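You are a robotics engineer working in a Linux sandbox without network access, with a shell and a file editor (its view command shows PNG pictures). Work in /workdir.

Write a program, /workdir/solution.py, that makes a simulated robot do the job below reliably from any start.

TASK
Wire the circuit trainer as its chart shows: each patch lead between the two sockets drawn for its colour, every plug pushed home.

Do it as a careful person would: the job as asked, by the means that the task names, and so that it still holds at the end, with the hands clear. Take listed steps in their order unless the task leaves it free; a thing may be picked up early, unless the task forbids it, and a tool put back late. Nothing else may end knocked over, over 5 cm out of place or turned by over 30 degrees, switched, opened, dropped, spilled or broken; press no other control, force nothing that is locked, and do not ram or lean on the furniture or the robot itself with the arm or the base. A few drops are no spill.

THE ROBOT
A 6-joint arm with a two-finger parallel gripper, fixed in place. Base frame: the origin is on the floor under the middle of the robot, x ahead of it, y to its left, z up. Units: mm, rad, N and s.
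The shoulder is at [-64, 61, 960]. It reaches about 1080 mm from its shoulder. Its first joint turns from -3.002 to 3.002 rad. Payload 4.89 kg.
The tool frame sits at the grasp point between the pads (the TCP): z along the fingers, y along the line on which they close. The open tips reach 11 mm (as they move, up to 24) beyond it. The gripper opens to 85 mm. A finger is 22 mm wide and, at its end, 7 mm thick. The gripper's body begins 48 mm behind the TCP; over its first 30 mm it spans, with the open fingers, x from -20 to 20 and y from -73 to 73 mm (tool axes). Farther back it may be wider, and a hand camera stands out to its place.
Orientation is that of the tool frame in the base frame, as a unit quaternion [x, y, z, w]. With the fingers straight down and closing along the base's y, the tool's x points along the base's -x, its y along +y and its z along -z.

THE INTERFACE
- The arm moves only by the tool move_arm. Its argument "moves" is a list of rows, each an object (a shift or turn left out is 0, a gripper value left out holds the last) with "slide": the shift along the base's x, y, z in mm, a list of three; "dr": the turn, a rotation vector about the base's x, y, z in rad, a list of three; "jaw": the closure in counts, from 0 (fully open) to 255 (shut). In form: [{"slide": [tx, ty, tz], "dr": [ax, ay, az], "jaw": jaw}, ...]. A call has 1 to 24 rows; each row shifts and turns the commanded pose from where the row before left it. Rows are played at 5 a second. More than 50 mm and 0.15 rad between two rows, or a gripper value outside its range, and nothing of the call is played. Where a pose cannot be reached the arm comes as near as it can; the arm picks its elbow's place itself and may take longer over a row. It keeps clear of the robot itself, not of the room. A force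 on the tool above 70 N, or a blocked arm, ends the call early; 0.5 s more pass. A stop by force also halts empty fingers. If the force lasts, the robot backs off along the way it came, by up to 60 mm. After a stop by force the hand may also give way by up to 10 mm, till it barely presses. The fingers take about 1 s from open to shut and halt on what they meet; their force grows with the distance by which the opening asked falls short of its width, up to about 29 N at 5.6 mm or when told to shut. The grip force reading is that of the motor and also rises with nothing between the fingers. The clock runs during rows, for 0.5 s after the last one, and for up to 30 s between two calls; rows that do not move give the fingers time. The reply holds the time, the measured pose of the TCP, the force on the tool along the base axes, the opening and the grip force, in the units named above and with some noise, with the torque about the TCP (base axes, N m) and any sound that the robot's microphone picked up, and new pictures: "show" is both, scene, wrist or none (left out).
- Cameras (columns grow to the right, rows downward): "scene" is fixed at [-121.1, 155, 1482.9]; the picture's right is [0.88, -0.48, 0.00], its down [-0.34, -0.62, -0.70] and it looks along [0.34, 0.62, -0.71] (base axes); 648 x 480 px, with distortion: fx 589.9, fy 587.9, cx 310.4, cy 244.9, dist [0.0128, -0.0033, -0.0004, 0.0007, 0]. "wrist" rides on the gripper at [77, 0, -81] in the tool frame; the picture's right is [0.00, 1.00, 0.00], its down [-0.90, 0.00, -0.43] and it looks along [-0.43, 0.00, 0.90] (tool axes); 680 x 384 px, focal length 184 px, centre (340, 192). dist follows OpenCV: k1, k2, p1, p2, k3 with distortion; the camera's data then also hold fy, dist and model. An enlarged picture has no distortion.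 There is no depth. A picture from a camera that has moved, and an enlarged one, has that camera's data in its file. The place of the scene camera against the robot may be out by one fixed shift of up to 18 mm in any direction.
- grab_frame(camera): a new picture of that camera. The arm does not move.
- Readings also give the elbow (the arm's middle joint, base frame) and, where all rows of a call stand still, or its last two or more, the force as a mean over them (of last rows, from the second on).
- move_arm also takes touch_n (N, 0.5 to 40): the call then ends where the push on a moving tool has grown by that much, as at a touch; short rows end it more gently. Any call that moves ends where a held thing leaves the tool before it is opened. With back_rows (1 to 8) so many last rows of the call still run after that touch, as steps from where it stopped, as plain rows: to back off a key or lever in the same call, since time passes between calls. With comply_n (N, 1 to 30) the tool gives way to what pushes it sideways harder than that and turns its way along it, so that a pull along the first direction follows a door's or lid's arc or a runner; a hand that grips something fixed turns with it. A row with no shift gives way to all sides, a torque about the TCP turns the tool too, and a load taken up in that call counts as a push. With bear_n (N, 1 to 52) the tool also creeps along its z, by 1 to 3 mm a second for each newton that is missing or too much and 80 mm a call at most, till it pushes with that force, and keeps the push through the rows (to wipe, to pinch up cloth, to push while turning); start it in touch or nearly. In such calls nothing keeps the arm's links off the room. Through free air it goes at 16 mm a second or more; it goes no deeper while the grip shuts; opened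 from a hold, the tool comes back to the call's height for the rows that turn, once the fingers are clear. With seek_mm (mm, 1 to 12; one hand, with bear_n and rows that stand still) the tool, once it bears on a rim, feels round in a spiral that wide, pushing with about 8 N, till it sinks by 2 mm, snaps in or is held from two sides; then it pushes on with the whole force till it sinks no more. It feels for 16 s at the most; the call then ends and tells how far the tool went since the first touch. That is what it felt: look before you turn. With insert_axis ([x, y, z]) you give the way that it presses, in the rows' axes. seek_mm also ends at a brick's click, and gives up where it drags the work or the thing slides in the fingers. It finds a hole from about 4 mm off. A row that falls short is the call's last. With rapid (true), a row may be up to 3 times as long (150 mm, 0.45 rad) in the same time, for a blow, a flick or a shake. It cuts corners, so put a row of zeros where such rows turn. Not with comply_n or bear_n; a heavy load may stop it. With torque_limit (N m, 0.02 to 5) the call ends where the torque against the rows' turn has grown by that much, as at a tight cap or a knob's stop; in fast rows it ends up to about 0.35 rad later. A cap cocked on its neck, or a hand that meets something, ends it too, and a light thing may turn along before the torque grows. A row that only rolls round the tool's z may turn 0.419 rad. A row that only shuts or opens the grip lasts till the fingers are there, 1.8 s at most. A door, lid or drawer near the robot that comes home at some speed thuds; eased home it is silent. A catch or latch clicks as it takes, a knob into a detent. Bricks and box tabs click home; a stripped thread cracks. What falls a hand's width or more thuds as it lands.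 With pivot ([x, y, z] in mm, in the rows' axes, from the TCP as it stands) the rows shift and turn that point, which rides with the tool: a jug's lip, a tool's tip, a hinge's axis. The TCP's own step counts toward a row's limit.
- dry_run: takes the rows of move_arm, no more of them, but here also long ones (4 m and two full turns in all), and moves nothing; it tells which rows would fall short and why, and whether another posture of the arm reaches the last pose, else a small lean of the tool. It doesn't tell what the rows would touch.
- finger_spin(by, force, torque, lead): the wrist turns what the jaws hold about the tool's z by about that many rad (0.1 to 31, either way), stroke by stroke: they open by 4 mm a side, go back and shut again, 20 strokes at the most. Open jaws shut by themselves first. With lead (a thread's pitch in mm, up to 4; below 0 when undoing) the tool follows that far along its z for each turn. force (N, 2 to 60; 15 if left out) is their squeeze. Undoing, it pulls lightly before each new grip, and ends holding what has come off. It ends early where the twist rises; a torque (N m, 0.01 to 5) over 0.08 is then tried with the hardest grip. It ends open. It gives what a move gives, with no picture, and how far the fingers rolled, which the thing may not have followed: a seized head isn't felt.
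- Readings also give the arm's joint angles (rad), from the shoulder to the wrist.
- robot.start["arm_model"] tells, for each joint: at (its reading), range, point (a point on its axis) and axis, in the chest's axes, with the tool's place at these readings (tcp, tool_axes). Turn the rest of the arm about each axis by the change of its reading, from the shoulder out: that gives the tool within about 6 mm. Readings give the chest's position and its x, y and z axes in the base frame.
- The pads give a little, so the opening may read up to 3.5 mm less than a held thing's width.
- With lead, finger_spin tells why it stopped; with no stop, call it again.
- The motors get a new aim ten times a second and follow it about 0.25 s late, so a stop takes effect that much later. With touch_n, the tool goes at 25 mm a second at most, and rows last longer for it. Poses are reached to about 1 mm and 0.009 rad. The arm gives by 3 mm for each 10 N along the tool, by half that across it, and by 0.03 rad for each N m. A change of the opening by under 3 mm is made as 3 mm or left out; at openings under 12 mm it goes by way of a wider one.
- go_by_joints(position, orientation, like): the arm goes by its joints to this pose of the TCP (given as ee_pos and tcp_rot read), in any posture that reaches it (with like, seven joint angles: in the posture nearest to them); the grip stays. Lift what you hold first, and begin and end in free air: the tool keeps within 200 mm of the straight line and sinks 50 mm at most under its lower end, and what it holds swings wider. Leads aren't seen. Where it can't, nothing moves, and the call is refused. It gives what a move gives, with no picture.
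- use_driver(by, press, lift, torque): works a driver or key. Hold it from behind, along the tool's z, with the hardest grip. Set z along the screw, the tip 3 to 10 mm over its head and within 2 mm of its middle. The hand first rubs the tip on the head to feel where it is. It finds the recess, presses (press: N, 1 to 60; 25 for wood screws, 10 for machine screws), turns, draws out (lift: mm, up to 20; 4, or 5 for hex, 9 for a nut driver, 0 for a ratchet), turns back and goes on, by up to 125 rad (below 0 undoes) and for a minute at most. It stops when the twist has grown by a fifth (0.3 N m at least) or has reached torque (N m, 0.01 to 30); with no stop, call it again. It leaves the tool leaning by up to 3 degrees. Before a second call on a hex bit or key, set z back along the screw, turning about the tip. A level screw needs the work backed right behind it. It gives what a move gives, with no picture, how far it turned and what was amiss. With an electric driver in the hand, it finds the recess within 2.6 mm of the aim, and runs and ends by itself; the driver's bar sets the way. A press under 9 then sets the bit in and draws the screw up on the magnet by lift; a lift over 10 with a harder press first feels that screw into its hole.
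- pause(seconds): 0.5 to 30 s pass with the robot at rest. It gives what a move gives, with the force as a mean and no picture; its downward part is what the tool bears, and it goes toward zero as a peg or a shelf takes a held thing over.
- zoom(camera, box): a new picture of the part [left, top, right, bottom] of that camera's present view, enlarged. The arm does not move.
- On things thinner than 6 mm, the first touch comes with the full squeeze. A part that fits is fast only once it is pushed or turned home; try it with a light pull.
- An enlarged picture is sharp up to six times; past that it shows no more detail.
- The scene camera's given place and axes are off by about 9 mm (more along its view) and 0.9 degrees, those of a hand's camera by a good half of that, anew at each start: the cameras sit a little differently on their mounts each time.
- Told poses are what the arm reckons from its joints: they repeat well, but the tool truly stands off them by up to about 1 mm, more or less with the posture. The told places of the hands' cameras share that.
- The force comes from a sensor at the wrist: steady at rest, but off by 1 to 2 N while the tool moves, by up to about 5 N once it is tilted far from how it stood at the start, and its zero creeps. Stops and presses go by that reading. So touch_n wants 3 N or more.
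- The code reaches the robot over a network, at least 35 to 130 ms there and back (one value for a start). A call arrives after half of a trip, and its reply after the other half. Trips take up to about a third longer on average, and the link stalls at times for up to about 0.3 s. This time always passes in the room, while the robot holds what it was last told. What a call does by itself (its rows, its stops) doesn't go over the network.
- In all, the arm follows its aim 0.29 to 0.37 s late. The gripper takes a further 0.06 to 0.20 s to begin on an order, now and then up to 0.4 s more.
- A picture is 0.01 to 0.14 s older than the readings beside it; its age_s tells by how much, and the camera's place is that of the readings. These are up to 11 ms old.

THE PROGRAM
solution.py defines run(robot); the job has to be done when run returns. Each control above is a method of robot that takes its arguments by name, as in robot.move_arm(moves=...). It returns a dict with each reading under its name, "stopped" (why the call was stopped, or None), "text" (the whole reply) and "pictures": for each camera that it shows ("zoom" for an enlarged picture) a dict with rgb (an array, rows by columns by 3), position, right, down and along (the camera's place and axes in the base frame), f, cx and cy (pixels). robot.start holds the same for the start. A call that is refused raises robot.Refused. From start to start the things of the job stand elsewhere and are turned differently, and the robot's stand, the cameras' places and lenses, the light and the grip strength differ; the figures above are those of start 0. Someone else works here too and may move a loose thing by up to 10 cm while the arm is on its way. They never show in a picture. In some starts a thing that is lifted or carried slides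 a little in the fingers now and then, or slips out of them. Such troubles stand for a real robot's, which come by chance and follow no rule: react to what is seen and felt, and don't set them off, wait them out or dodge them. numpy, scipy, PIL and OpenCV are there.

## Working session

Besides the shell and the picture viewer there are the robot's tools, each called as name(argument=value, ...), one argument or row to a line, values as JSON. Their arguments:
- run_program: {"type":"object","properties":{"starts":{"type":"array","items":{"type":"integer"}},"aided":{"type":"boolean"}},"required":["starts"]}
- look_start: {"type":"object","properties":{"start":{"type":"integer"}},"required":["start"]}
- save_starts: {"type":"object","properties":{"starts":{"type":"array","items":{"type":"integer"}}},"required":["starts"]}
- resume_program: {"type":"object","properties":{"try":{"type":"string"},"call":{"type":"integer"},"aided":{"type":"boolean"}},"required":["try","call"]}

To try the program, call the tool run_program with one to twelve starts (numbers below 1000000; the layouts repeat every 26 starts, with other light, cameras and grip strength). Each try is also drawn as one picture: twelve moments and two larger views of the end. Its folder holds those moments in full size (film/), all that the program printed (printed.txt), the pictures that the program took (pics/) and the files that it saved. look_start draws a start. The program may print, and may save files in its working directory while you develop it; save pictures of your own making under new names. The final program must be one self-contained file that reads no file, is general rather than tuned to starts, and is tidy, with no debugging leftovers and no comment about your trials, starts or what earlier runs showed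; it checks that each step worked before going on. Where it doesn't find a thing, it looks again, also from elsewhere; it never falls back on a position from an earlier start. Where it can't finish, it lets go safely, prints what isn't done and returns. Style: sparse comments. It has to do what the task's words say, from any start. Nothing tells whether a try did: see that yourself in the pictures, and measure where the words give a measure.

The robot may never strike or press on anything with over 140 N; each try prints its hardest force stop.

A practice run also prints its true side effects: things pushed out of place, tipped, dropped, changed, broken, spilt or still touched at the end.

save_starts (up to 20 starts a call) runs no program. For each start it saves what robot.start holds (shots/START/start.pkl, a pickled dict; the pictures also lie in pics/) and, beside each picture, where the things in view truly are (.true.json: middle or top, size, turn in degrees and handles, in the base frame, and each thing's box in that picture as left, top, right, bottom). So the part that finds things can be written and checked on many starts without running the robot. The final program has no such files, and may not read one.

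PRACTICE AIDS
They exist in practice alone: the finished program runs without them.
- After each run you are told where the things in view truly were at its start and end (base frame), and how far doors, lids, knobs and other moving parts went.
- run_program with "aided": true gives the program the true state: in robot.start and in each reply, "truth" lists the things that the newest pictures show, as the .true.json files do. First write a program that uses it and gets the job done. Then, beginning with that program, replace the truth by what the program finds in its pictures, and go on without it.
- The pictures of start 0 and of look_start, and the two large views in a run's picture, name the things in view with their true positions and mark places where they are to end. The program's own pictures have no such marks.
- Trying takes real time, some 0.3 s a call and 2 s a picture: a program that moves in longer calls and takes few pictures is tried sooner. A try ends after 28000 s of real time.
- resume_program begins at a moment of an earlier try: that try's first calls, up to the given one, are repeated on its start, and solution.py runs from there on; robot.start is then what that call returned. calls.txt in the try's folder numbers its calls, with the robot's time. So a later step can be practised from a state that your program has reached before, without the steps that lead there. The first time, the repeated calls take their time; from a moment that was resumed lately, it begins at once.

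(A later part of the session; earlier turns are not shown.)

```bash
cd /workdir && cat src/50_grips.py src/60_job.py src/90_dev.py
```

```text
# ---------------------------------------------------------------- grips

TRAINER_EDGES = np.concatenate([
    lattice((0,), np.arange(-TRAINER_SIDE, TRAINER_SIDE + 1, 5), (3, 20, 40, 60, TRAINER_TOP)),
    lattice((28,), np.arange(-TRAINER_SIDE, TRAINER_SIDE + 1, 5), (108,)),
    lattice(range(0, 95, 5), (-TRAINER_SIDE, TRAINER_SIDE), (3, 20, 40, 60, TRAINER_TOP))])
PLUG_CORNERS = lattice((-24, -13, -4, 4), (-HALF, HALF), (-HALF, HALF))
LEANS = sorted((abs(tilt - 0.15) + 3 * abs(roll) + 3 * abs(skew), tilt, roll, skew) for tilt, roll, skew in product(
    (-0.15, 0.0, 0.15, 0.3, 0.45, 0.6, 0.7), (0, -0.08, 0.08, -0.15, 0.15), (0, -0.1, 0.1, -0.2, 0.2)))
APPROACH = 90.0


@dataclass
class Hold:
    """Where a plug's body sits in the tool frame, and the tool's tilt that makes it level."""
    offset: np.ndarray
    tilt: float

    @classmethod
    def usual(cls, tilt, back=0.0):
        tips = np.array([9.5 - 11 * np.cos(tilt) - back, 0, 11 * abs(np.sin(tilt)) - 4.5])
        return cls(TIPS * Z - tips @ attitude(0, tilt), tilt)

    @property
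    def axes(self):
        return attitude(0, self.tilt).T

    @property
    def fit_to_push(self):
        corner = (np.array([-11, 0, TIPS]) - self.offset) @ self.axes
        return -0.02 < self.tilt < 0.8 and -6 < corner[0] < BODY - 1 and 8 < self.offset[2] < TIPS + 5

    def hand(self, centre, heading=0.0, roll=0.0):
        return centre - attitude(heading, self.tilt, roll) @ self.offset, (heading, self.tilt, roll)


@dataclass
class Grip:
    """A pose of the hand to shut at, with the opening to get there."""
    position: np.ndarray
    angles: tuple
    opening: float
    cost: float = 0.0
    on_cable: bool = False

    @property
    def axes(self):
        return attitude(*self.angles)

    def away(self, distance):
        return self.position - distance * self.axes[:, 2]

    def keep_above(self, floor):
        corners = self.position + lattice((-11, 11), (-self.opening / 2 - 7, self.opening / 2 + 7), (TIPS,)) @ self.axes.T
        self.position = self.position + max(floor - corners[:, 2].min(), 0) * Z
        return self

    def clears(self, seated, margin=3.0):
        """Whether the hand gets there along its own axis without touching the trainer or a seated plug."""
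        points = np.concatenate([TRAINER_EDGES] + [HOMES[socket] + PLUG_CORNERS for socket in seated])
        x, y, z = ((points - self.position) @ self.axes).T
        up = TIPS - z + margin
        thick = np.interp(up, (14, 15, 36, 40, 97, 103), (11, 14, 14, 20, 20, 58))
        wide = np.interp(up, (5, 15, 36, 45, 88), np.append(self.opening / 2 + np.array([8, 13, 16, 33]), 68))
        gripper = (up > 0) & (np.abs(x) < thick + margin) & (np.abs(y) < wide + margin)
        camera = (up > 90) & (x > 0) & (x < 108) & (np.abs(y) < 24)
        return not (gripper | camera).any()

    def blockage(self, leads, colour):
        """How much of the leads lies in the way of the fingers, from 0 to 1."""
        half, own = self.opening / 2, COLOURS.index(colour)
        across = np.r_[0, 3, (half + 4) / 2 + 2, half + np.array([0.5, 2.5, 4.5, 6.5, 9, 11.5])]
        columns = lattice(np.linspace(-11, 11, 9), np.r_[across, -across], (TIPS,))
        ups = np.arange(0, 66, 2.2)
        shares = leads.shares(self.position + (columns[:, None] - ups[:, None] * Z) @ self.axes.T)[0]
        wide = np.abs(columns[:, 1:2])
        shares[wide[:, 0] < half, :, own] = 0
        in_way = (shares.sum(2) * (ups >= 2 * (wide - half - 7))).max(1)
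        return in_way.mean()


# ---------------------------------------------------------------- the job

CARRY_Z = 110.0


class Job:
    def __init__(self, robot):
        self.robot = robot
        self.arm = Arm(robot)
        self.wiring = {}
        self.seated = {}
        self.overview = None
        self.loose = {}
        self.setbacks = []

    def free_sockets(self, colour):
        return [s for s in self.wiring[colour] if s not in self.seated]

    def setbacks_near(self, point, radius):
        return sum(np.linalg.norm((point - other)[:2]) < radius for other in self.setbacks)

    def find_bench(self):
        arm = self.arm
        score, arm.frame = find_trainer(View(self.robot.start["pictures"]["scene"]))
        sightings = []
        for position, angles in (((-150, 0, 260), (0, 0.6, 0)), ((-100, 130, 150), (-0.6, 0.6, 0)),
                                 ((-60, 130, 100), (0, 0.5, 0)), ((-100, -90, 150), (0.5, 0.7, 0)),
                                 ((-60, -110, 100), (0, 0.5, -0.3)), ((-100, 0, 130), (0, 0.7, 0.4))):
            arm.go(position, angles=angles, opening=85, rest=1)
            view = arm.look()
            seen = find_sockets(view)
            if len(seen) >= 4:
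                sightings.append((view.picture, seen))
                arm.frame, arm.mount, miss = calibrate(sightings, arm.frame, arm.mount)
        log("bench", arm.frame.origin, arm.frame.yaw, arm.mount, miss, [len(s) for _, s in sightings])

    def study_chart(self):
        self.arm.go((-70, 0, 460), angles=(0, 0.85, 0), rest=1)
        self.wiring = read_chart(self.arm.look([[x, y, z] for x, z in ((110, 100), (230, 450)) for y in (-300, 300)]))

    def survey(self):
        arm = self.arm
        arm.go((-110, 0, 290), angles=(0, 0, 0), opening=24, rest=1)
        self.overview = Leads([arm.look(lattice((-300, 60), (-30 * side, 460 * side), (0,))) for side in (1, -1)],
                              self.seated)
        found = self.overview.plugs([colour for colour in COLOURS if self.free_sockets(colour)])
        self.loose = {colour: sorted(plugs[:len(self.free_sockets(colour))], key=lambda p: -p.centre[1])
                      for colour, plugs in found.items()}

    def choose(self):
        """The plug to take next, and its socket."""
        options = []
        for colour, plugs in self.loose.items():
            sockets = self.free_sockets(colour)
            for plug, socket in zip(plugs, sockets):
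                travel = SOCKETS[sockets, 1].mean() - np.mean([p.centre[1] for p in plugs])
                grip = Grip(*Hold.usual(0.0).hand(plug.centre, plug.heading), 20)
                cost = 8 * grip.blockage(self.overview, colour) + 4 * (1 - plug.score) + abs(travel) / 200
                cost += self.setbacks_near(plug.centre, 25) + (not grip.clears(self.seated))
                if len(sockets) == 1:
                    cost -= 2
                elif (socket == sockets[0]) != (travel > 0):
                    cost += 1.5
                if abs(plug.centre[1]) < TRAINER_SIDE:
                    cost -= np.clip((plug.centre[0] + 90) / 40, 0, 1)
                options.append((cost, plug, socket))
        if not options:
            raise Trouble("no loose plug is in sight")
        return min(options, key=lambda option: option[0])[1:]

    def inspect(self, plug):
        """The leads around a plug, seen from three sides."""
        arm = self.arm
        for share in np.arange(0, 1, 0.1):
            middle = (1 - share) * np.array([min(plug.centre[0], -50), plug.centre[1], 160]) + share * np.array([-100, 0, 160])
            stations = [(middle + (-50, 110, 0), (0, 0.3, 0)), (middle + (-50, -110, 0), (0, 0.3, 0)),
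                        (middle + (55, 0, 0), (0, 0, 0))]
            if all(arm.reaches(*station) for station in stations):
                break
        field = plug.centre + lattice((-115, 45), (-60, 60), (0,)) @ plug.axes.T
        views = []
        for position, angles in stations:
            arm.go(position, angles=angles, rest=1)
            views.append(arm.look(field))
        return Leads(views, self.seated)

    def socket_roll(self, hold, socket):
        """The least roll at which the arm reaches a socket, or None."""
        for roll in (0, -0.1, 0.1, -0.2, 0.2, -0.3, 0.3):
            position, angles = hold.hand(HOMES[socket], 0, roll)
            if all(self.arm.reaches(position + shift, angles) for shift in (8 * X, 50 * Z)):
                return roll
        return None

    def possible(self, grip):
        return grip.clears(self.seated) and all(self.arm.reaches(grip.away(d), grip.angles) for d in (0, APPROACH))

    def body_grips(self, plug, socket):
        tilts = set()
        for cost, tilt, roll, skew in LEANS:
            angles = (plug.heading + skew, tilt, roll)
            axes = attitude(*angles)
            hold = Hold.usual(tilt + plug.pitch)
            if tilt in tilts or not self.possible(Grip(plug.centre - axes @ hold.offset, angles, 18)):
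                continue
            tilts.add(tilt)
            cost += 1.5 * (not 0.1 < hold.tilt < 0.75 or self.socket_roll(hold, socket) is None) * (
                0.2 if -0.02 < hold.tilt <= 0.1 else 1)
            for back, side, opening, floor in product((0, 5, 10), (0, -2, 2), (23, 18), (1, 4)):
                if abs(side) < opening / 2 - 7:
                    position = plug.centre - axes @ (Hold.usual(hold.tilt, back).offset + side * Y)
                    extra = 0.04 * back + 0.05 * abs(side) + 0.03 * (23 - opening) + 0.05 * floor
                    yield Grip(position, angles, opening, cost + extra).keep_above(floor)

    def cable_grips(self, path):
        for k, (point, heading) in list(enumerate(path))[2::2]:
            for tilt, way in product((0, 0.3), (0, np.pi)):
                angles = (heading + way, tilt, 0)
                position = point - (TIPS - 6) * attitude(*angles)[:, 2]
                yield Grip(position, angles, 15, 2.0 + 0.04 * k + tilt + 0.1 * way, True).keep_above(0.5)

    def plan_grip(self, leads, plug, socket):
        best = None
        grips = [*self.body_grips(plug, socket), *self.cable_grips(leads.cable(plug))]
        for grip in sorted(grips, key=lambda g: g.cost):
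            if best and grip.cost > best.cost:
                break
            if self.possible(grip):
                grip.block = grip.blockage(leads, plug.colour)
                grip.cost += 15 * grip.block + self.setbacks_near(grip.position, 15)
                if best is None or grip.cost < best.cost:
                    best = grip
        if best is None:
            raise Trouble("no way to take the plug")
        return best

    def take(self, grip):
        arm = self.arm
        arm.go(grip.away(APPROACH), angles=grip.angles, opening=grip.opening, rest=1)
        arm.go(grip.away(45))
        if arm.go(grip.position, touch_n=6, step=10):
            log("  touched at!", arm.position - grip.position)
            if np.linalg.norm(arm.position - grip.position) > 4:
                raise Trouble("the fingers met something")
        arm.go(opening=0, rest=1, pressing=True)
        log("  gripped", arm.width, arm.reply["grasp_force"], arm.force, arm.position - grip.position)
        if arm.width < (1 if grip.on_cable else 7):
            raise Trouble("the fingers shut on nothing")

    def carry(self, *waypoints, **options):
        """Move with a lead in the hand, minding that it does not catch."""
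        width = self.arm.width
        stopped = self.arm.go(*waypoints, touch_n=7, step=20, **options)
        if self.arm.width < 0.4 * width:
            raise Trouble("the lead slipped out")
        if stopped:
            log("  caught!", self.arm.position, self.arm.force, self.arm.reply["stopped"])
        return not stopped

    def lay_down(self, plug, grip):
        """Put a lead down again so that its plug lies free."""
        arm, own = self.arm, COLOURS.index(plug.colour)
        spots = lattice(range(-240, -109, 10), plug.centre[1] + np.arange(-120, 121, 15), np.linspace(-1.6, 1.6, 9))
        ground = lattice(range(-40, 31, 5), range(-24, 25, 4), (HALF,))
        shares, seen = self.overview.shares(np.array([(x, y, 0) + ground @ turn(Z, h).T for x, y, h in spots]))
        costs = 20 * (shares.sum(2) - 0.7 * shares[..., own] + ~seen).mean(1) + 0.3 * np.abs(wrap(spots[:, 2] - plug.heading))
        costs += np.linalg.norm(spots[:, :2] - plug.centre[:2], axis=1) / 200 + np.maximum(spots[:, 0] + 170, 0) / 100
        anchors = [HOMES[s] for s in self.wiring[plug.colour] if s in self.seated]
        for x, y, heading in spots[np.argsort(costs)]:
            swing = heading - plug.heading
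            position = (x, y, HALF) + turn(Z, swing) @ (grip.position - plug.centre)
            goal = Grip(position, (grip.angles[0] + swing, *grip.angles[1:]), 23).keep_above(3)
            tail = (x, y, 0) - 70 * ahead(heading)
            if (self.possible(goal) and tail[0] > TABLE_LOW[0] and np.hypot(*((x, y) - plug.centre[:2])) > 40
                    and all(np.linalg.norm(tail - anchor) < 260 for anchor in anchors)):
                log("  lay down at", x, y, heading)
                if self.carry(goal.position * (1, 1, 0) + arm.target[2] * Z, angles=goal.angles):
                    self.carry(goal.position)
                break
        self.let_go()

    def let_go(self):
        """Lower what is held, open, and lift the hand clear."""
        arm = self.arm
        if 1 < arm.width < 14 and arm.position[2] > 45 and arm.position[0] < -60:
            arm.go(arm.target * (1, 1, 0) + 35 * Z, touch_n=5, step=20)
        arm.go(opening=23)
        arm.go(arm.target - max(130 - arm.target[2], 0) * arm.axes[:, 2])

    def see_hold(self, colour, hold, socket=None):
        """Measure how the plug sits between the fingers."""
        arm = self.arm
        centre, axes = arm.position + arm.axes @ hold.offset, arm.axes @ hold.axes
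        view = arm.look(centre + np.array([[-34, 0, 0], [44, 0, 0]]) @ axes.T)
        shift, pitch, match = CloseUp(view, centre, axes).held()
        log("  in hand", shift, np.degrees(pitch), match)
        return Hold(hold.offset + hold.axes @ shift, hold.tilt + pitch)

    def line_up(self, colour, hold, socket):
        """Bring the pin before its socket, until two looks agree on the hold; None if it will not do."""
        arm = self.arm
        for gap, above in ((70, 55), (14, 0), (24, 6), (14, 0), (30, 12), (14, 0)):
            roll = self.socket_roll(hold, socket)
            if roll is None or not hold.fit_to_push:
                return None
            position, angles = hold.hand(HOMES[socket] + (-PIN - gap, 0, above), 0, roll)
            over = [np.append(position[:2], arm.target[2])] if arm.target[2] - position[2] > 25 else []
            if over and not self.carry(*over, angles=angles) or not self.carry(position, angles=angles, rest=1):
                return None
            before, hold = hold, self.see_hold(colour, hold, socket)
            tips = [h.offset + (BODY + PIN) * h.axes[:, 0] for h in (before, hold)]
            if gap < 50 and np.linalg.norm(tips[1] - tips[0]) < 1.5 and abs(hold.tilt - before.tilt) < 0.03:
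                return Hold((hold.offset + before.offset) / 2, (hold.tilt + before.tilt) / 2)
        return None

    def push_in(self, hold, socket):
        """True if the pin went into the socket far enough to stay."""
        arm = self.arm
        home, angles = hold.hand(HOMES[socket], 0, self.socket_roll(hold, socket))
        arm.go(home - (PIN + 9) * X, angles=angles, rest=1)
        arm.go(home - (PIN + 3) * X, step=3, rest=1, touch_n=9)
        rest = arm.force
        lag = (arm.target - arm.position) * (0, 1, 1)
        goal = home + lag
        if arm.go(goal - (PIN + 2) * X, goal - 8 * X, touch_n=10, step=4) and arm.position[0] < home[0] - 11:
            log("  missed!", arm.position - home, arm.force - rest)
            arm.go(bear_n=10, seek_mm=4, insert_axis=ahead(arm.frame.yaw).tolist(), rest=4)
            log("  sought", arm.position - home, arm.force - rest, arm.reply["stopped"])
            goal[1:] = arm.position[1:]
        log("  entered", arm.position - home, arm.force - rest)
        if arm.position[0] > home[0] - 12:
            arm.go(goal + 8 * X, step=4, rest=2, pressing=True)
            log("  pushed", arm.position - home, arm.force - rest, "!" * int(arm.position[0] < home[0] - 2))
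        if arm.position[0] > home[0] - 5:
            arm.go(goal + (arm.position[0] - home[0] + 1) * X, pressing=True)
            return True
        arm.go(goal - (PIN + 14) * X, step=8, rest=1)
        return False

    def gap(self, socket, colour):
        """How far the plug stands out of a socket, or None if it is not in it."""
        return CloseUp(self.arm.look(HOMES[socket] + [[-45, 0, 0], [25, 0, 0]]), HOMES[socket], np.eye(3)).gap(colour)

    def seat(self, colour, hold, socket):
        """Plug in what is held; False if it is still in the hand."""
        arm = self.arm
        for _ in range(2):
            hold = self.line_up(colour, hold, socket)
            if hold is None:
                return False
            if self.push_in(hold, socket):
                arm.go(opening=20)
                arm.go(arm.target - 50 * arm.axes[:, 2], rest=1)
                gap = self.gap(socket, colour)
                log("  seated", gap, "!" * int(gap is None or gap > 1.5))
                if gap is not None:
                    self.seated[socket] = colour
                return True
        return False

    def wire_one(self):
        arm = self.arm
        self.survey()
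        rough, socket = self.choose()
        log(arm.reply["time_s"], rough.colour, "->", socket, rough.centre, rough.heading, rough.score)
        self.setbacks.append(rough.centre)
        leads = self.inspect(rough)
        plug = leads.locate(rough)
        if plug is None or plug.score < 0.4:
            raise Trouble("the plug is not where it was")
        grip = self.plan_grip(leads, plug, socket)
        log("  plug", plug.centre, plug.heading, plug.pitch, plug.score, "grip", grip.position - plug.centre, np.array(grip.angles), grip.opening, grip.cost, grip.block, "cable!" * grip.on_cable)
        self.setbacks[-1] = grip.position
        self.take(grip)
        hold = Hold((plug.centre - arm.position) @ arm.axes * (1, 0, 1), grip.angles[1] + plug.pitch)
        lifted = grip.away(APPROACH)
        if self.carry(lifted, (min(lifted[0], -70), lifted[1], CARRY_Z + 20)):
            if not grip.on_cable and arm.width < 12.5 and self.seat(plug.colour, hold, socket):
                self.setbacks.pop()
                return
            log("  laying down!")
            self.carry(np.append(arm.target[:2], CARRY_Z + 20))
        self.lay_down(plug, grip)

    def run(self):
        self.find_bench()
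        self.study_chart()
        for _ in range(24):
            if len(self.seated) == 14:
                break
            try:
                self.wire_one()
            except Trouble as trouble:
                log("  TROUBLE", trouble)
                self.let_go()
        self.arm.go((-110, 0, 200), angles=(0, 0, 0), rest=1)
        self.arm.look(lattice((-250, 20), (-280, 280), (0,)))
        print("seated", len(self.seated))


def run(robot):
    Job(robot).run()


import pickle, re
np.set_printoptions(precision=2, suppress=True, linewidth=200)
_LOG = open("log.txt", "w")
_KEEP = []
def log(*a):
    t = " ".join(str(x) for x in a)
    t = re.sub(r"np\.float\d+\(([^)]*)\)", r"\1", t).replace("array", "")
    t = re.sub(r"(\.\d\d)\d+", r"\1", t)
    t = re.sub(r"\s\s+", " ", t)
    _LOG.write(t + "\n"); _LOG.flush()
    if "TROUBLE" in t or "!" in t: print(t[:150])
_look = Arm.look
def look(self, points=None):
    import sys
    v = _look(self, points)
    f = sys._getframe(1)
    if f.f_code.co_name.startswith("<"): f = f.f_back
    loc = {k: (vars(x) if hasattr(x, "__dataclass_fields__") else x) for k, x in f.f_locals.items() if k in ("hold", "colour", "socket", "plug", "grip")}
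    me = f.f_locals.get("self"); loc["seated"] = dict(getattr(me, "seated", {}))
    pic = dict(v.picture); pic["rgb"] = cv2.imencode(".png", v.rgb[..., ::-1])[1]
    _KEEP.append(dict(who=f.f_code.co_name, pic=pic, frame=(self.frame.origin, self.frame.yaw), mount=self.mount, position=self.position, axes=self.axes, t=self.reply["time_s"], **loc))
    _LOG.write(f"   [pic {len(_KEEP) - 1} {f.f_code.co_name}]\n")
    return v
Arm.look = look
_run = run
def run(robot):
    try:
        _run(robot)
    finally:
        pickle.dump(_KEEP, open("keep.pkl", "wb"))
```

```bash
cd /workdir && ls runs/011_start0 && cat runs/011_start0/log.txt | grep -v "\[pic" | cut -c1-220; cat kv.py lib.py
```

```text
calls.txt
film
film.png
keep.pkl
log.txt
pics
printed.txt
solution.py
bench [ 70.82 791.89 740.44] 2.35 [-5.75 0.69 -3.68 0. -0.01 -0.01] 0.05 [14, 13, 14, 14, 10, 14]
21.8 yellow -> 12 [-68. 6. 5.5] 0.26 0.98
 plug [-68. 6.5 5.5] 0.29 0.0 0.85 grip [-15.14 -4.67 21.9 ] [0.3 0.45 0. ] 23 0.59 0.00 
 gripped 11.2 29.1 [-0.88 -1.97 1.03] [ 0.78 0.26 -0.84]
 in hand [1.01 0.27 0.57] -0.28 0.83
 in hand [-1.31 0. -0.08] 2.59e-14 0.84
 entered [-9.19 -0.02 0.51] [-5.37 1.84 0.1 ]
 pushed [ 0.71 -0.3 0.31] [-19.94 6.15 1.62] 
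 seated -0.25 
68.8 yellow -> 9 [-106. -26. 5.5] 1.13 0.96
 plug [-105.5 -24.5 6. ] 1.15 0.0 0.82 grip [ -7.25 -16.62 21.52] [1.16 0.6 0. ] 23 0.80 0.00 
 gripped 10.9 28.9 [-1.63 -0.83 0.91] [0.18 0.44 0.04]
 in hand [-1.29 0.22 4.06] -20.62 0.64
 in hand [-4.44 -0.28 1.5 ] 16.90 0.67
 in hand [ 5.39 0. -4.23] 5.15 0.81
 in hand [ 0.61 0.27 -0.15] -0.57 0.79
 entered [-9.61 -0.44 0.25] [-5.23 1.42 -1.7 ]
 pushed [ 0.93 -0.52 0.15] [-18.54 2.02 -0.6 ] 
 seated -0.25 
115.3 orange -> 8 [-140. 46. 5.5] -3.55e-15 0.95
 plug [-140.5 46.5 5.75] -3.55e-15 -0.01 0.85 grip [-14.94 0. 20.62] [-0. 0.15 0. ] 23 0.67 0.01 
 gripped 10.9 28.3 [-0.06 -0.56 0.56] [ 0.35 -0.89 0.48]
 in hand [ 0.24 0.22 -0.29] 0.28 0.92
 in hand [-0.48 -0.27 0.4 ] 2.74e-14 0.90
 entered [-9.59 -0.62 -0.04] [-5.02 2.19 -0.2 ]
 pushed [ 0.73 -0.49 -0.24] [-19.89 4.39 1.05] 
 seated -0.0 
159.1 orange -> 5 [-128. 78. 5.5] 1.22 0.97
 plug [-128.25 77.75 6.25] 1.22 -0.02 0.84 grip [ -5.1 -14.02 20.32] [1.22 0.15 0. ] 23 0.57 0.00 
 gripped 10.9 28.8 [-0.54 -0.27 1.49] [-1.16 0.05 0.49]
 in hand [ 0.63 0. -0.42] 1.14 0.96
 in hand [-0.06 -0.07 -0.07] -0.28 0.85
 entered [-9.56 -0.42 0.09] [-5.59 -1.48 0.5 ]
 pushed [ 1.47 -0.28 -0.21] [-19.31 0.57 2.32] 
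 seated -0.0 
202.2 purple -> 2 [-70. -60. 5.5] 0.17 0.86
 plug [-69. -59.25 5.75] 0.23 0.0 0.78 grip [-74.42 -13.67 18.75] [0.14 0. 0. ] 15 2.35 0.00 cable!
 gripped 2.6 28.4 [ 0.35 -0.81 1.2 ] [-0.14 -0.12 -0.04]
 laying down!
 lay down at -190.0 -44.25 0.39
238.4 purple -> 2 [-192. -38. 5.5] 0.34 0.97
 plug [-191.75 -37. 6. ] 0.39 0.0 0.88 grip [-14.6 -6.16 21.9 ] [0.4 0.45 0. ] 23 0.60 0.00 
 gripped 11.2 29.0 [-0.82 -2.36 1.3 ] [-0.34 -0.94 0.06]
 in hand [ 0.46 0.22 -0.46] -3.43 0.71
 in hand [-0.09 -0.15 -0.14] 0.85 0.80
 entered [-9.07 -0.12 0. ] [-4.67 -0.42 1.1 ]
 pushed [ 2.32 -0.06 -0.2 ] [-19.63 1.17 2.19] 
 seated -0.25 
289.4 purple -> 7 [-160. -34. 5.5] -1.57 0.99
 plug [-160.5 -34.5 6.5] -1.54 0.03 0.84 grip [-0.51 20.62 23.9 ] [-1.55 0.45 0. ] 23 1.88 0.06 
 gripped 0.0 18.9 [0.89 0.62 6.33] [0.79 0.66 4.96]
 TROUBLE the fingers shut on nothing
314.0 purple -> 7 [-158. -36. 5.5] -1.57 0.99
 plug [-158.5 -36.5 8. ] -1.53 0.01 0.79 grip [-0.77 20.76 22.15] [-1.53 0.45 0. ] 23 2.39 0.04 
 gripped 11.6 28.6 [ 0.22 -1.22 0.92] [-0.38 -0.59 0.11]
 in hand [ 5.8 1.23 -4.05] -4.01 0.74
 laying down!
 lay down at -200.0 -36.5 -1.6
356.9 purple -> 7 [-196. -36. 5.5] -1.65 0.99
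 plug [-195.75 -36.25 6. ] -1.64 0.03 0.88 grip [ 0.12 1.64 19.97] [-1.65 0. 0. ] 23 1.72 0.01 
 gripped 10.9 29.1 [0.51 0.54 1.04] [ 0.04 -0.51 0.49]
 in hand [0.27 0.07 0.22] 0.28 0.85
 in hand [-2.68 -0.07 4.43] 2.44e-14 0.70
 laying down!
 lay down at -240.0 -36.25 -1.6
415.0 purple -> 7 [-232. -32. 5.5] -1.83 0.97
 plug [-232. -31. 6.25] -1.88 0.05 0.90 grip [ 4.59 14.24 22.12] [-1.88 0.15 0. ] 23 0.59 0.00 
 gripped 10.9 29.2 [ 0.59 -0.15 0.31] [-0.26 0.32 -1.01]
 in hand [-0.28 0.35 0.85] 2.59e-14 0.73
 in hand [-0.34 -0.22 -0.22] 2.44e-14 0.81
 entered [-10.17 0.21 0.69] [-6.5 1.13 1.1 ]
 pushed [ 0.36 -0.15 0.59] [-21.93 1.6 2.34] 
 seated 0.5 
462.6 black -> 1 [-70. 230. 5.5] -0.43 0.80
 plug [-72. 230.25 5.5 ] -0.49 0.0 0.71 grip [-13.14 7.16 20.87] [-0.5 0.15 0. ] 23 0.47 0.00 
 gripped 11.2 29.7 [ 0.49 -0.98 0.64] [-0.57 0.23 -0.82]
 in hand [ 1.29 0.35 -0.61] -1.14 0.89
 in hand [-0.01 0.07 0.54] -0.28 0.90
 entered [-9.31 0.09 -0.01] [-3.89 0.5 0.9 ]
 pushed [ 2. 0.08 -0.51] [-20.36 0.82 0.71] 
 seated -0.0 
505.9 black -> 3 [-38. 178. 5.5] 0.17 0.63
 plug [-39.25 176.5 5.5 ] 0.12 0.0 0.78 grip [-71.47 -21.92 25.15] [0.32 0. 0. ] 15 2.37 0.00 cable!
 gripped 2.0 28.9 [ 0.22 -0.05 0.55] [-0.49 0.05 0.21]
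 laying down!
 lay down at -170.0 131.5 0.0
542.5 black -> 3 [-144. 136. 5.5] -0.08 0.88
 plug [-143.5 135.5 5.5] -0.14 0.0 0.72 grip [-15.67 2.36 21.9 ] [-0.15 0.45 0. ] 23 0.65 0.00 
 gripped 11.2 28.9 [-0.43 -2.57 1.32] [-0.7 -0.32 0.16]
 in hand [ 0.96 0.27 -0.32] -0.57 0.83
 in hand [ 0.46 -0.15 0.32] 2.45e-14 0.79
 entered [-9.88 -0.03 -0.4 ] [-3.18 -1.06 -0.1 ]
 pushed [ 1.51 -0.39 -0.4 ] [-17.21 1.51 1.86] 
 seated -0.5 
585.6 red -> 0 [ -74. -142. 5.5] -0.08 0.99
 plug [ -74.25 -140.75 5.5 ] -0.04 0.0 0.84 grip [-14.94 0.74 20.87] [-0.05 0.15 0. ] 23 0.60 0.01 
 gripped 11.2 28.9 [ 0.32 -0.81 0.49] [-0.23 0.47 -0.32]
 in hand [ 0.34 0.15 -0.18] -0.85 0.87
 in hand [ 1.73 0.3 -2. ] -2.86 0.84
 in hand [-2.03 -0.35 2.56] 3.15 0.82
 in hand [ 2.58 -0.07 -2.55] -3.15 0.87
 in hand [-2.22 0.08 2.9 ] 3.15 0.83
 in hand [ 2.86 0.3 -2.99] -3.43 0.87
 laying down!
 lay down at -170.0 -80.75 0.0
662.1 red -> 0 [-140. -52. 5.5] -1.30 0.86
 plug [-141. -51.25 5.5 ] -1.29 0.0 0.81 grip [-4.05 14.4 23.87] [-1.3 0.15 0. ] 23 2.26 0.11 
 gripped 11.2 28.5 [ 1.59 -1.1 2.43] [ 0.66 -0.14 0.48]
 in hand [ 3.86 -0.07 3.6 ] -18.04 0.76
 laying down!
 lay down at -180.0 -36.25 -1.20
718.7 red -> 4 [-216. -58. 5.5] -2.87 0.97
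 plug [-214. -57.25 8.75] -2.90 -0.18 0.70 grip [12.91 1.06 18.52] [-2.9 0.3 0. ] 23 1.20 0.04 
 gripped 15.5 28.9 [0.91 1.56 0.46] [ 0.61 -0.07 -0.11]
 laying down!
 lay down at -230.0 -12.25 -1.6
759.0 red -> 0 [-186. 30. 5.5] 0.87 0.94
 plug [-186. 29. 14.5] 0.84 -0.21 0.91 grip [-10.46 -11.86 18.95] [0.85 0.7 0. ] 23 0.94 0.02 
 gripped 11.2 28.5 [-1.29 -1.65 1.62] [ 0.34 0.06 -0.39]
 in hand [-0.69 0.07 -0.53] -5.72 0.78
 in hand [ 0.4 0.15 -0.06] -0.28 0.94
 entered [-10.03 -0.55 0.42] [-4.03 -1.06 0.3 ]
 pushed [ 1.14 -0.41 0.62] [-20.94 -0.1 2.2 ] 
 seated -0.25 
812.3 red -> 4 [-126. 200. 5.5] -2.87 0.99
 plug [-127.5 196.75 10. ] -2.97 0.25 0.80 grip [ 4.2 0.69 23.68] [-2.98 0.15 0. ] 18 2.09 0.05 
 gripped 11.2 28.6 [0.71 0.37 0.38] [-0.9 0.05 0.38]
 in hand [ 0.67 0.35 -2.25] -4.87 0.71
 in hand [-0.63 -0.15 0.41] 0.28 0.71
 entered [-9.51 0.35 0.1 ] [-4.17 1.77 0. ]
 pushed [ 2.44 -0.29 -0.3 ] [-15.44 2.44 1.12] 
 seated -0.5 
862.8 green -> 10 [-172. 232. 5.5] 0.61 0.99
 plug [-171. 231.5 5.5] 0.54 0.0 0.83 grip [-13.52 -8.26 21.9 ] [0.55 0.45 0. ] 23 0.55 0.00 
 gripped 10.9 29.4 [-1.15 -2.09 1.27] [-0.62 0.02 -0.24]
 in hand [0.4 0.35 0.23] -0.57 0.74
 in hand [-1.52 -0.27 0.88] 0.57 0.83
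 in hand [ 0.66 0.15 -0.36] -0.28 0.87
 entered [-10.42 -0.42 0.37] [-5.87 -0.78 -0.4 ]
 pushed [-0.24 -0.57 0.67] [-20.62 2.81 1.6 ] 
 seated -0.25 
918.9 green -> 13 [-160. 6. 5.5] 1.65 0.91
 plug [-160.5 6.75 5.75] 1.70 0.0 0.81 grip [ 0.68 -4.92 20.87] [1.71 0.15 0. ] 23 1.13 0.00 
 gripped 11.2 28.9 [0.23 0.16 0.38] [-0.39 -0.2 -0.47]
 in hand [ 0.21 0.15 -0.33] -2.57 0.91
 in hand [-0.25 -0.07 -0.24] 0.28 0.76
 entered [-9.98 -0.3 -0.19] [-5.23 -0.7 0.6 ]
 pushed [ 0.13 -0.52 0.01] [-20.1 6.78 1.81] 
 seated -0.5 
969.3 blue -> 11 [-148. -256. 5.5] -0.34 0.99
 plug [-148.5 -255. 5.5] -0.36 0.0 0.82 grip [-13.45 5.08 20.94] [-0.36 0.7 0. ] 23 0.83 0.01 
 gripped 11.2 28.6 [-0.71 -4.54 1.77] [ 0.27 -0.25 -0.28]
 in hand [2.03 0.15 0.29] -0.85 0.62
 in hand [ 1.64 0.35 -0.64] -1.14 0.71
 in hand [ 0.67 -0.07 -0.38] 2.59e-14 0.69
 entered [-8.88 -0.07 -0.09] [-1.56 0.28 -0.5 ]
 pushed [-2.44 -0.57 0.51] [-26.38 7.23 0.81] !
 seated 6.75 !
1019.0 blue -> 6 [-128. -222. 5.5] -1.74 0.98
 plug [-128. -219.25 7.5 ] -1.77 0.13 0.82 grip [-3.17 -0.89 21.35] [-1.77 -0.15 0.15] 23 3.18 0.07 
 gripped 10.9 29.0 [-0.11 -1.44 0.9 ] [0.13 0.44 0.4 ]
 caught! [-136.56 -224.09 59.56] [ 2.19 -3.61 -0.7 ] stopped in row 3: the force on the tool changed by as much as was asked; the commanded pose now lies on the row's line, as far along as the tool got
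 lay down at -170.0 -219.25 -1.6
 caught! [-136.77 -222.88 59.06] [-0.07 -1.06 0.3 ] stopped in row 1: the held thing left the tool; the commanded pose is now the measured one
1047.9 blue -> 6 [-134. -226. 5.5] -1.83 0.97
 plug [-134.5 -223.5 8.5] -1.83 0.1 0.78 grip [ 5.21 19.46 23.84] [-1.83 0.45 0. ] 23 3.97 0.21 
 gripped 11.2 29.0 [ 1.48 -1.2 0.87] [ 0.23 0.04 -0.28]
 laying down!
 lay down at -180.0 -223.5 -1.6
 caught! [-135.05 -177.06 127.66] [ 3.04 -0.35 -1.9 ] stopped in row 2: the force on the tool changed by as much as was asked; the commanded pose now lies on the row's line, as far along as the tool got
1084.6 blue -> 6 [-138. -200. 5.5] -2.18 0.84
 plug [-139. -200.5 9. ] -2.05 0.25 0.76 grip [ 33.19 134.25 39.22] [-0.86 0. 0. ] 15 3.17 0.02 cable!
 gripped 2.3 28.5 [ 0.31 -0.42 0.36] [-0.06 -0.81 -0.26]
 laying down!
 lay down at -180.0 -200.5 -1.6
 caught! [-144.05 -67.88 129.06] [ 4.81 -2.97 -2.1 ] stopped in row 3: the force on the tool changed by as much as was asked; the commanded pose now lies on the row's line, as far along as the tool got
import pickle,sys,cv2,numpy as np
# usage: kv.py cols scale run:idx,idx ...
cols=int(sys.argv[1]); sc=float(sys.argv[2]); ims=[]
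for a in sys.argv[3:]:
    r,ix=a.split(':'); K=pickle.load(open(f'runs/{r}/keep.pkl','rb'))
    for i in ix.split(','):
        k=K[int(i)]; im=cv2.imdecode(k['pic']['rgb'],1); im=cv2.resize(im,None,fx=sc,fy=sc,interpolation=cv2.INTER_AREA)
        cv2.putText(im,f"{r.split('start')[1]}:{i} {k['who']}",(4,14),0,0.5,(255,255,255),1); ims.append(im)
while len(ims)%cols: ims.append(ims[0]*0)
cv2.imwrite('view/a.png',np.vstack([np.hstack(ims[k:k+cols]) for k in range(0,len(ims),cols)]))
import pickle,glob,json,re,time,sys
exec(''.join(open(f).read() for f in sorted(glob.glob('/workdir/src/[1-8]*.py'))))
np.set_printoptions(precision=2,suppress=True,linewidth=200)
def log(*a): pass
def keep(r): return pickle.load(open(f'/workdir/runs/{r}/keep.pkl','rb'))
def view_of(k):
    p=dict(k['pic']); p['rgb']=cv2.imdecode(p['rgb'],1)[...,::-1].copy()
    return View(p,Frame(*k['frame']),k['mount'])
def show(ims,cols):
    ims=list(ims)
    while len(ims)%cols: ims.append(ims[0]*0)
    cv2.imwrite('/workdir/view/a.png',np.vstack([np.hstack(ims[k:k+cols]) for k in range(0,len(ims),cols)])[...,::-1])
```

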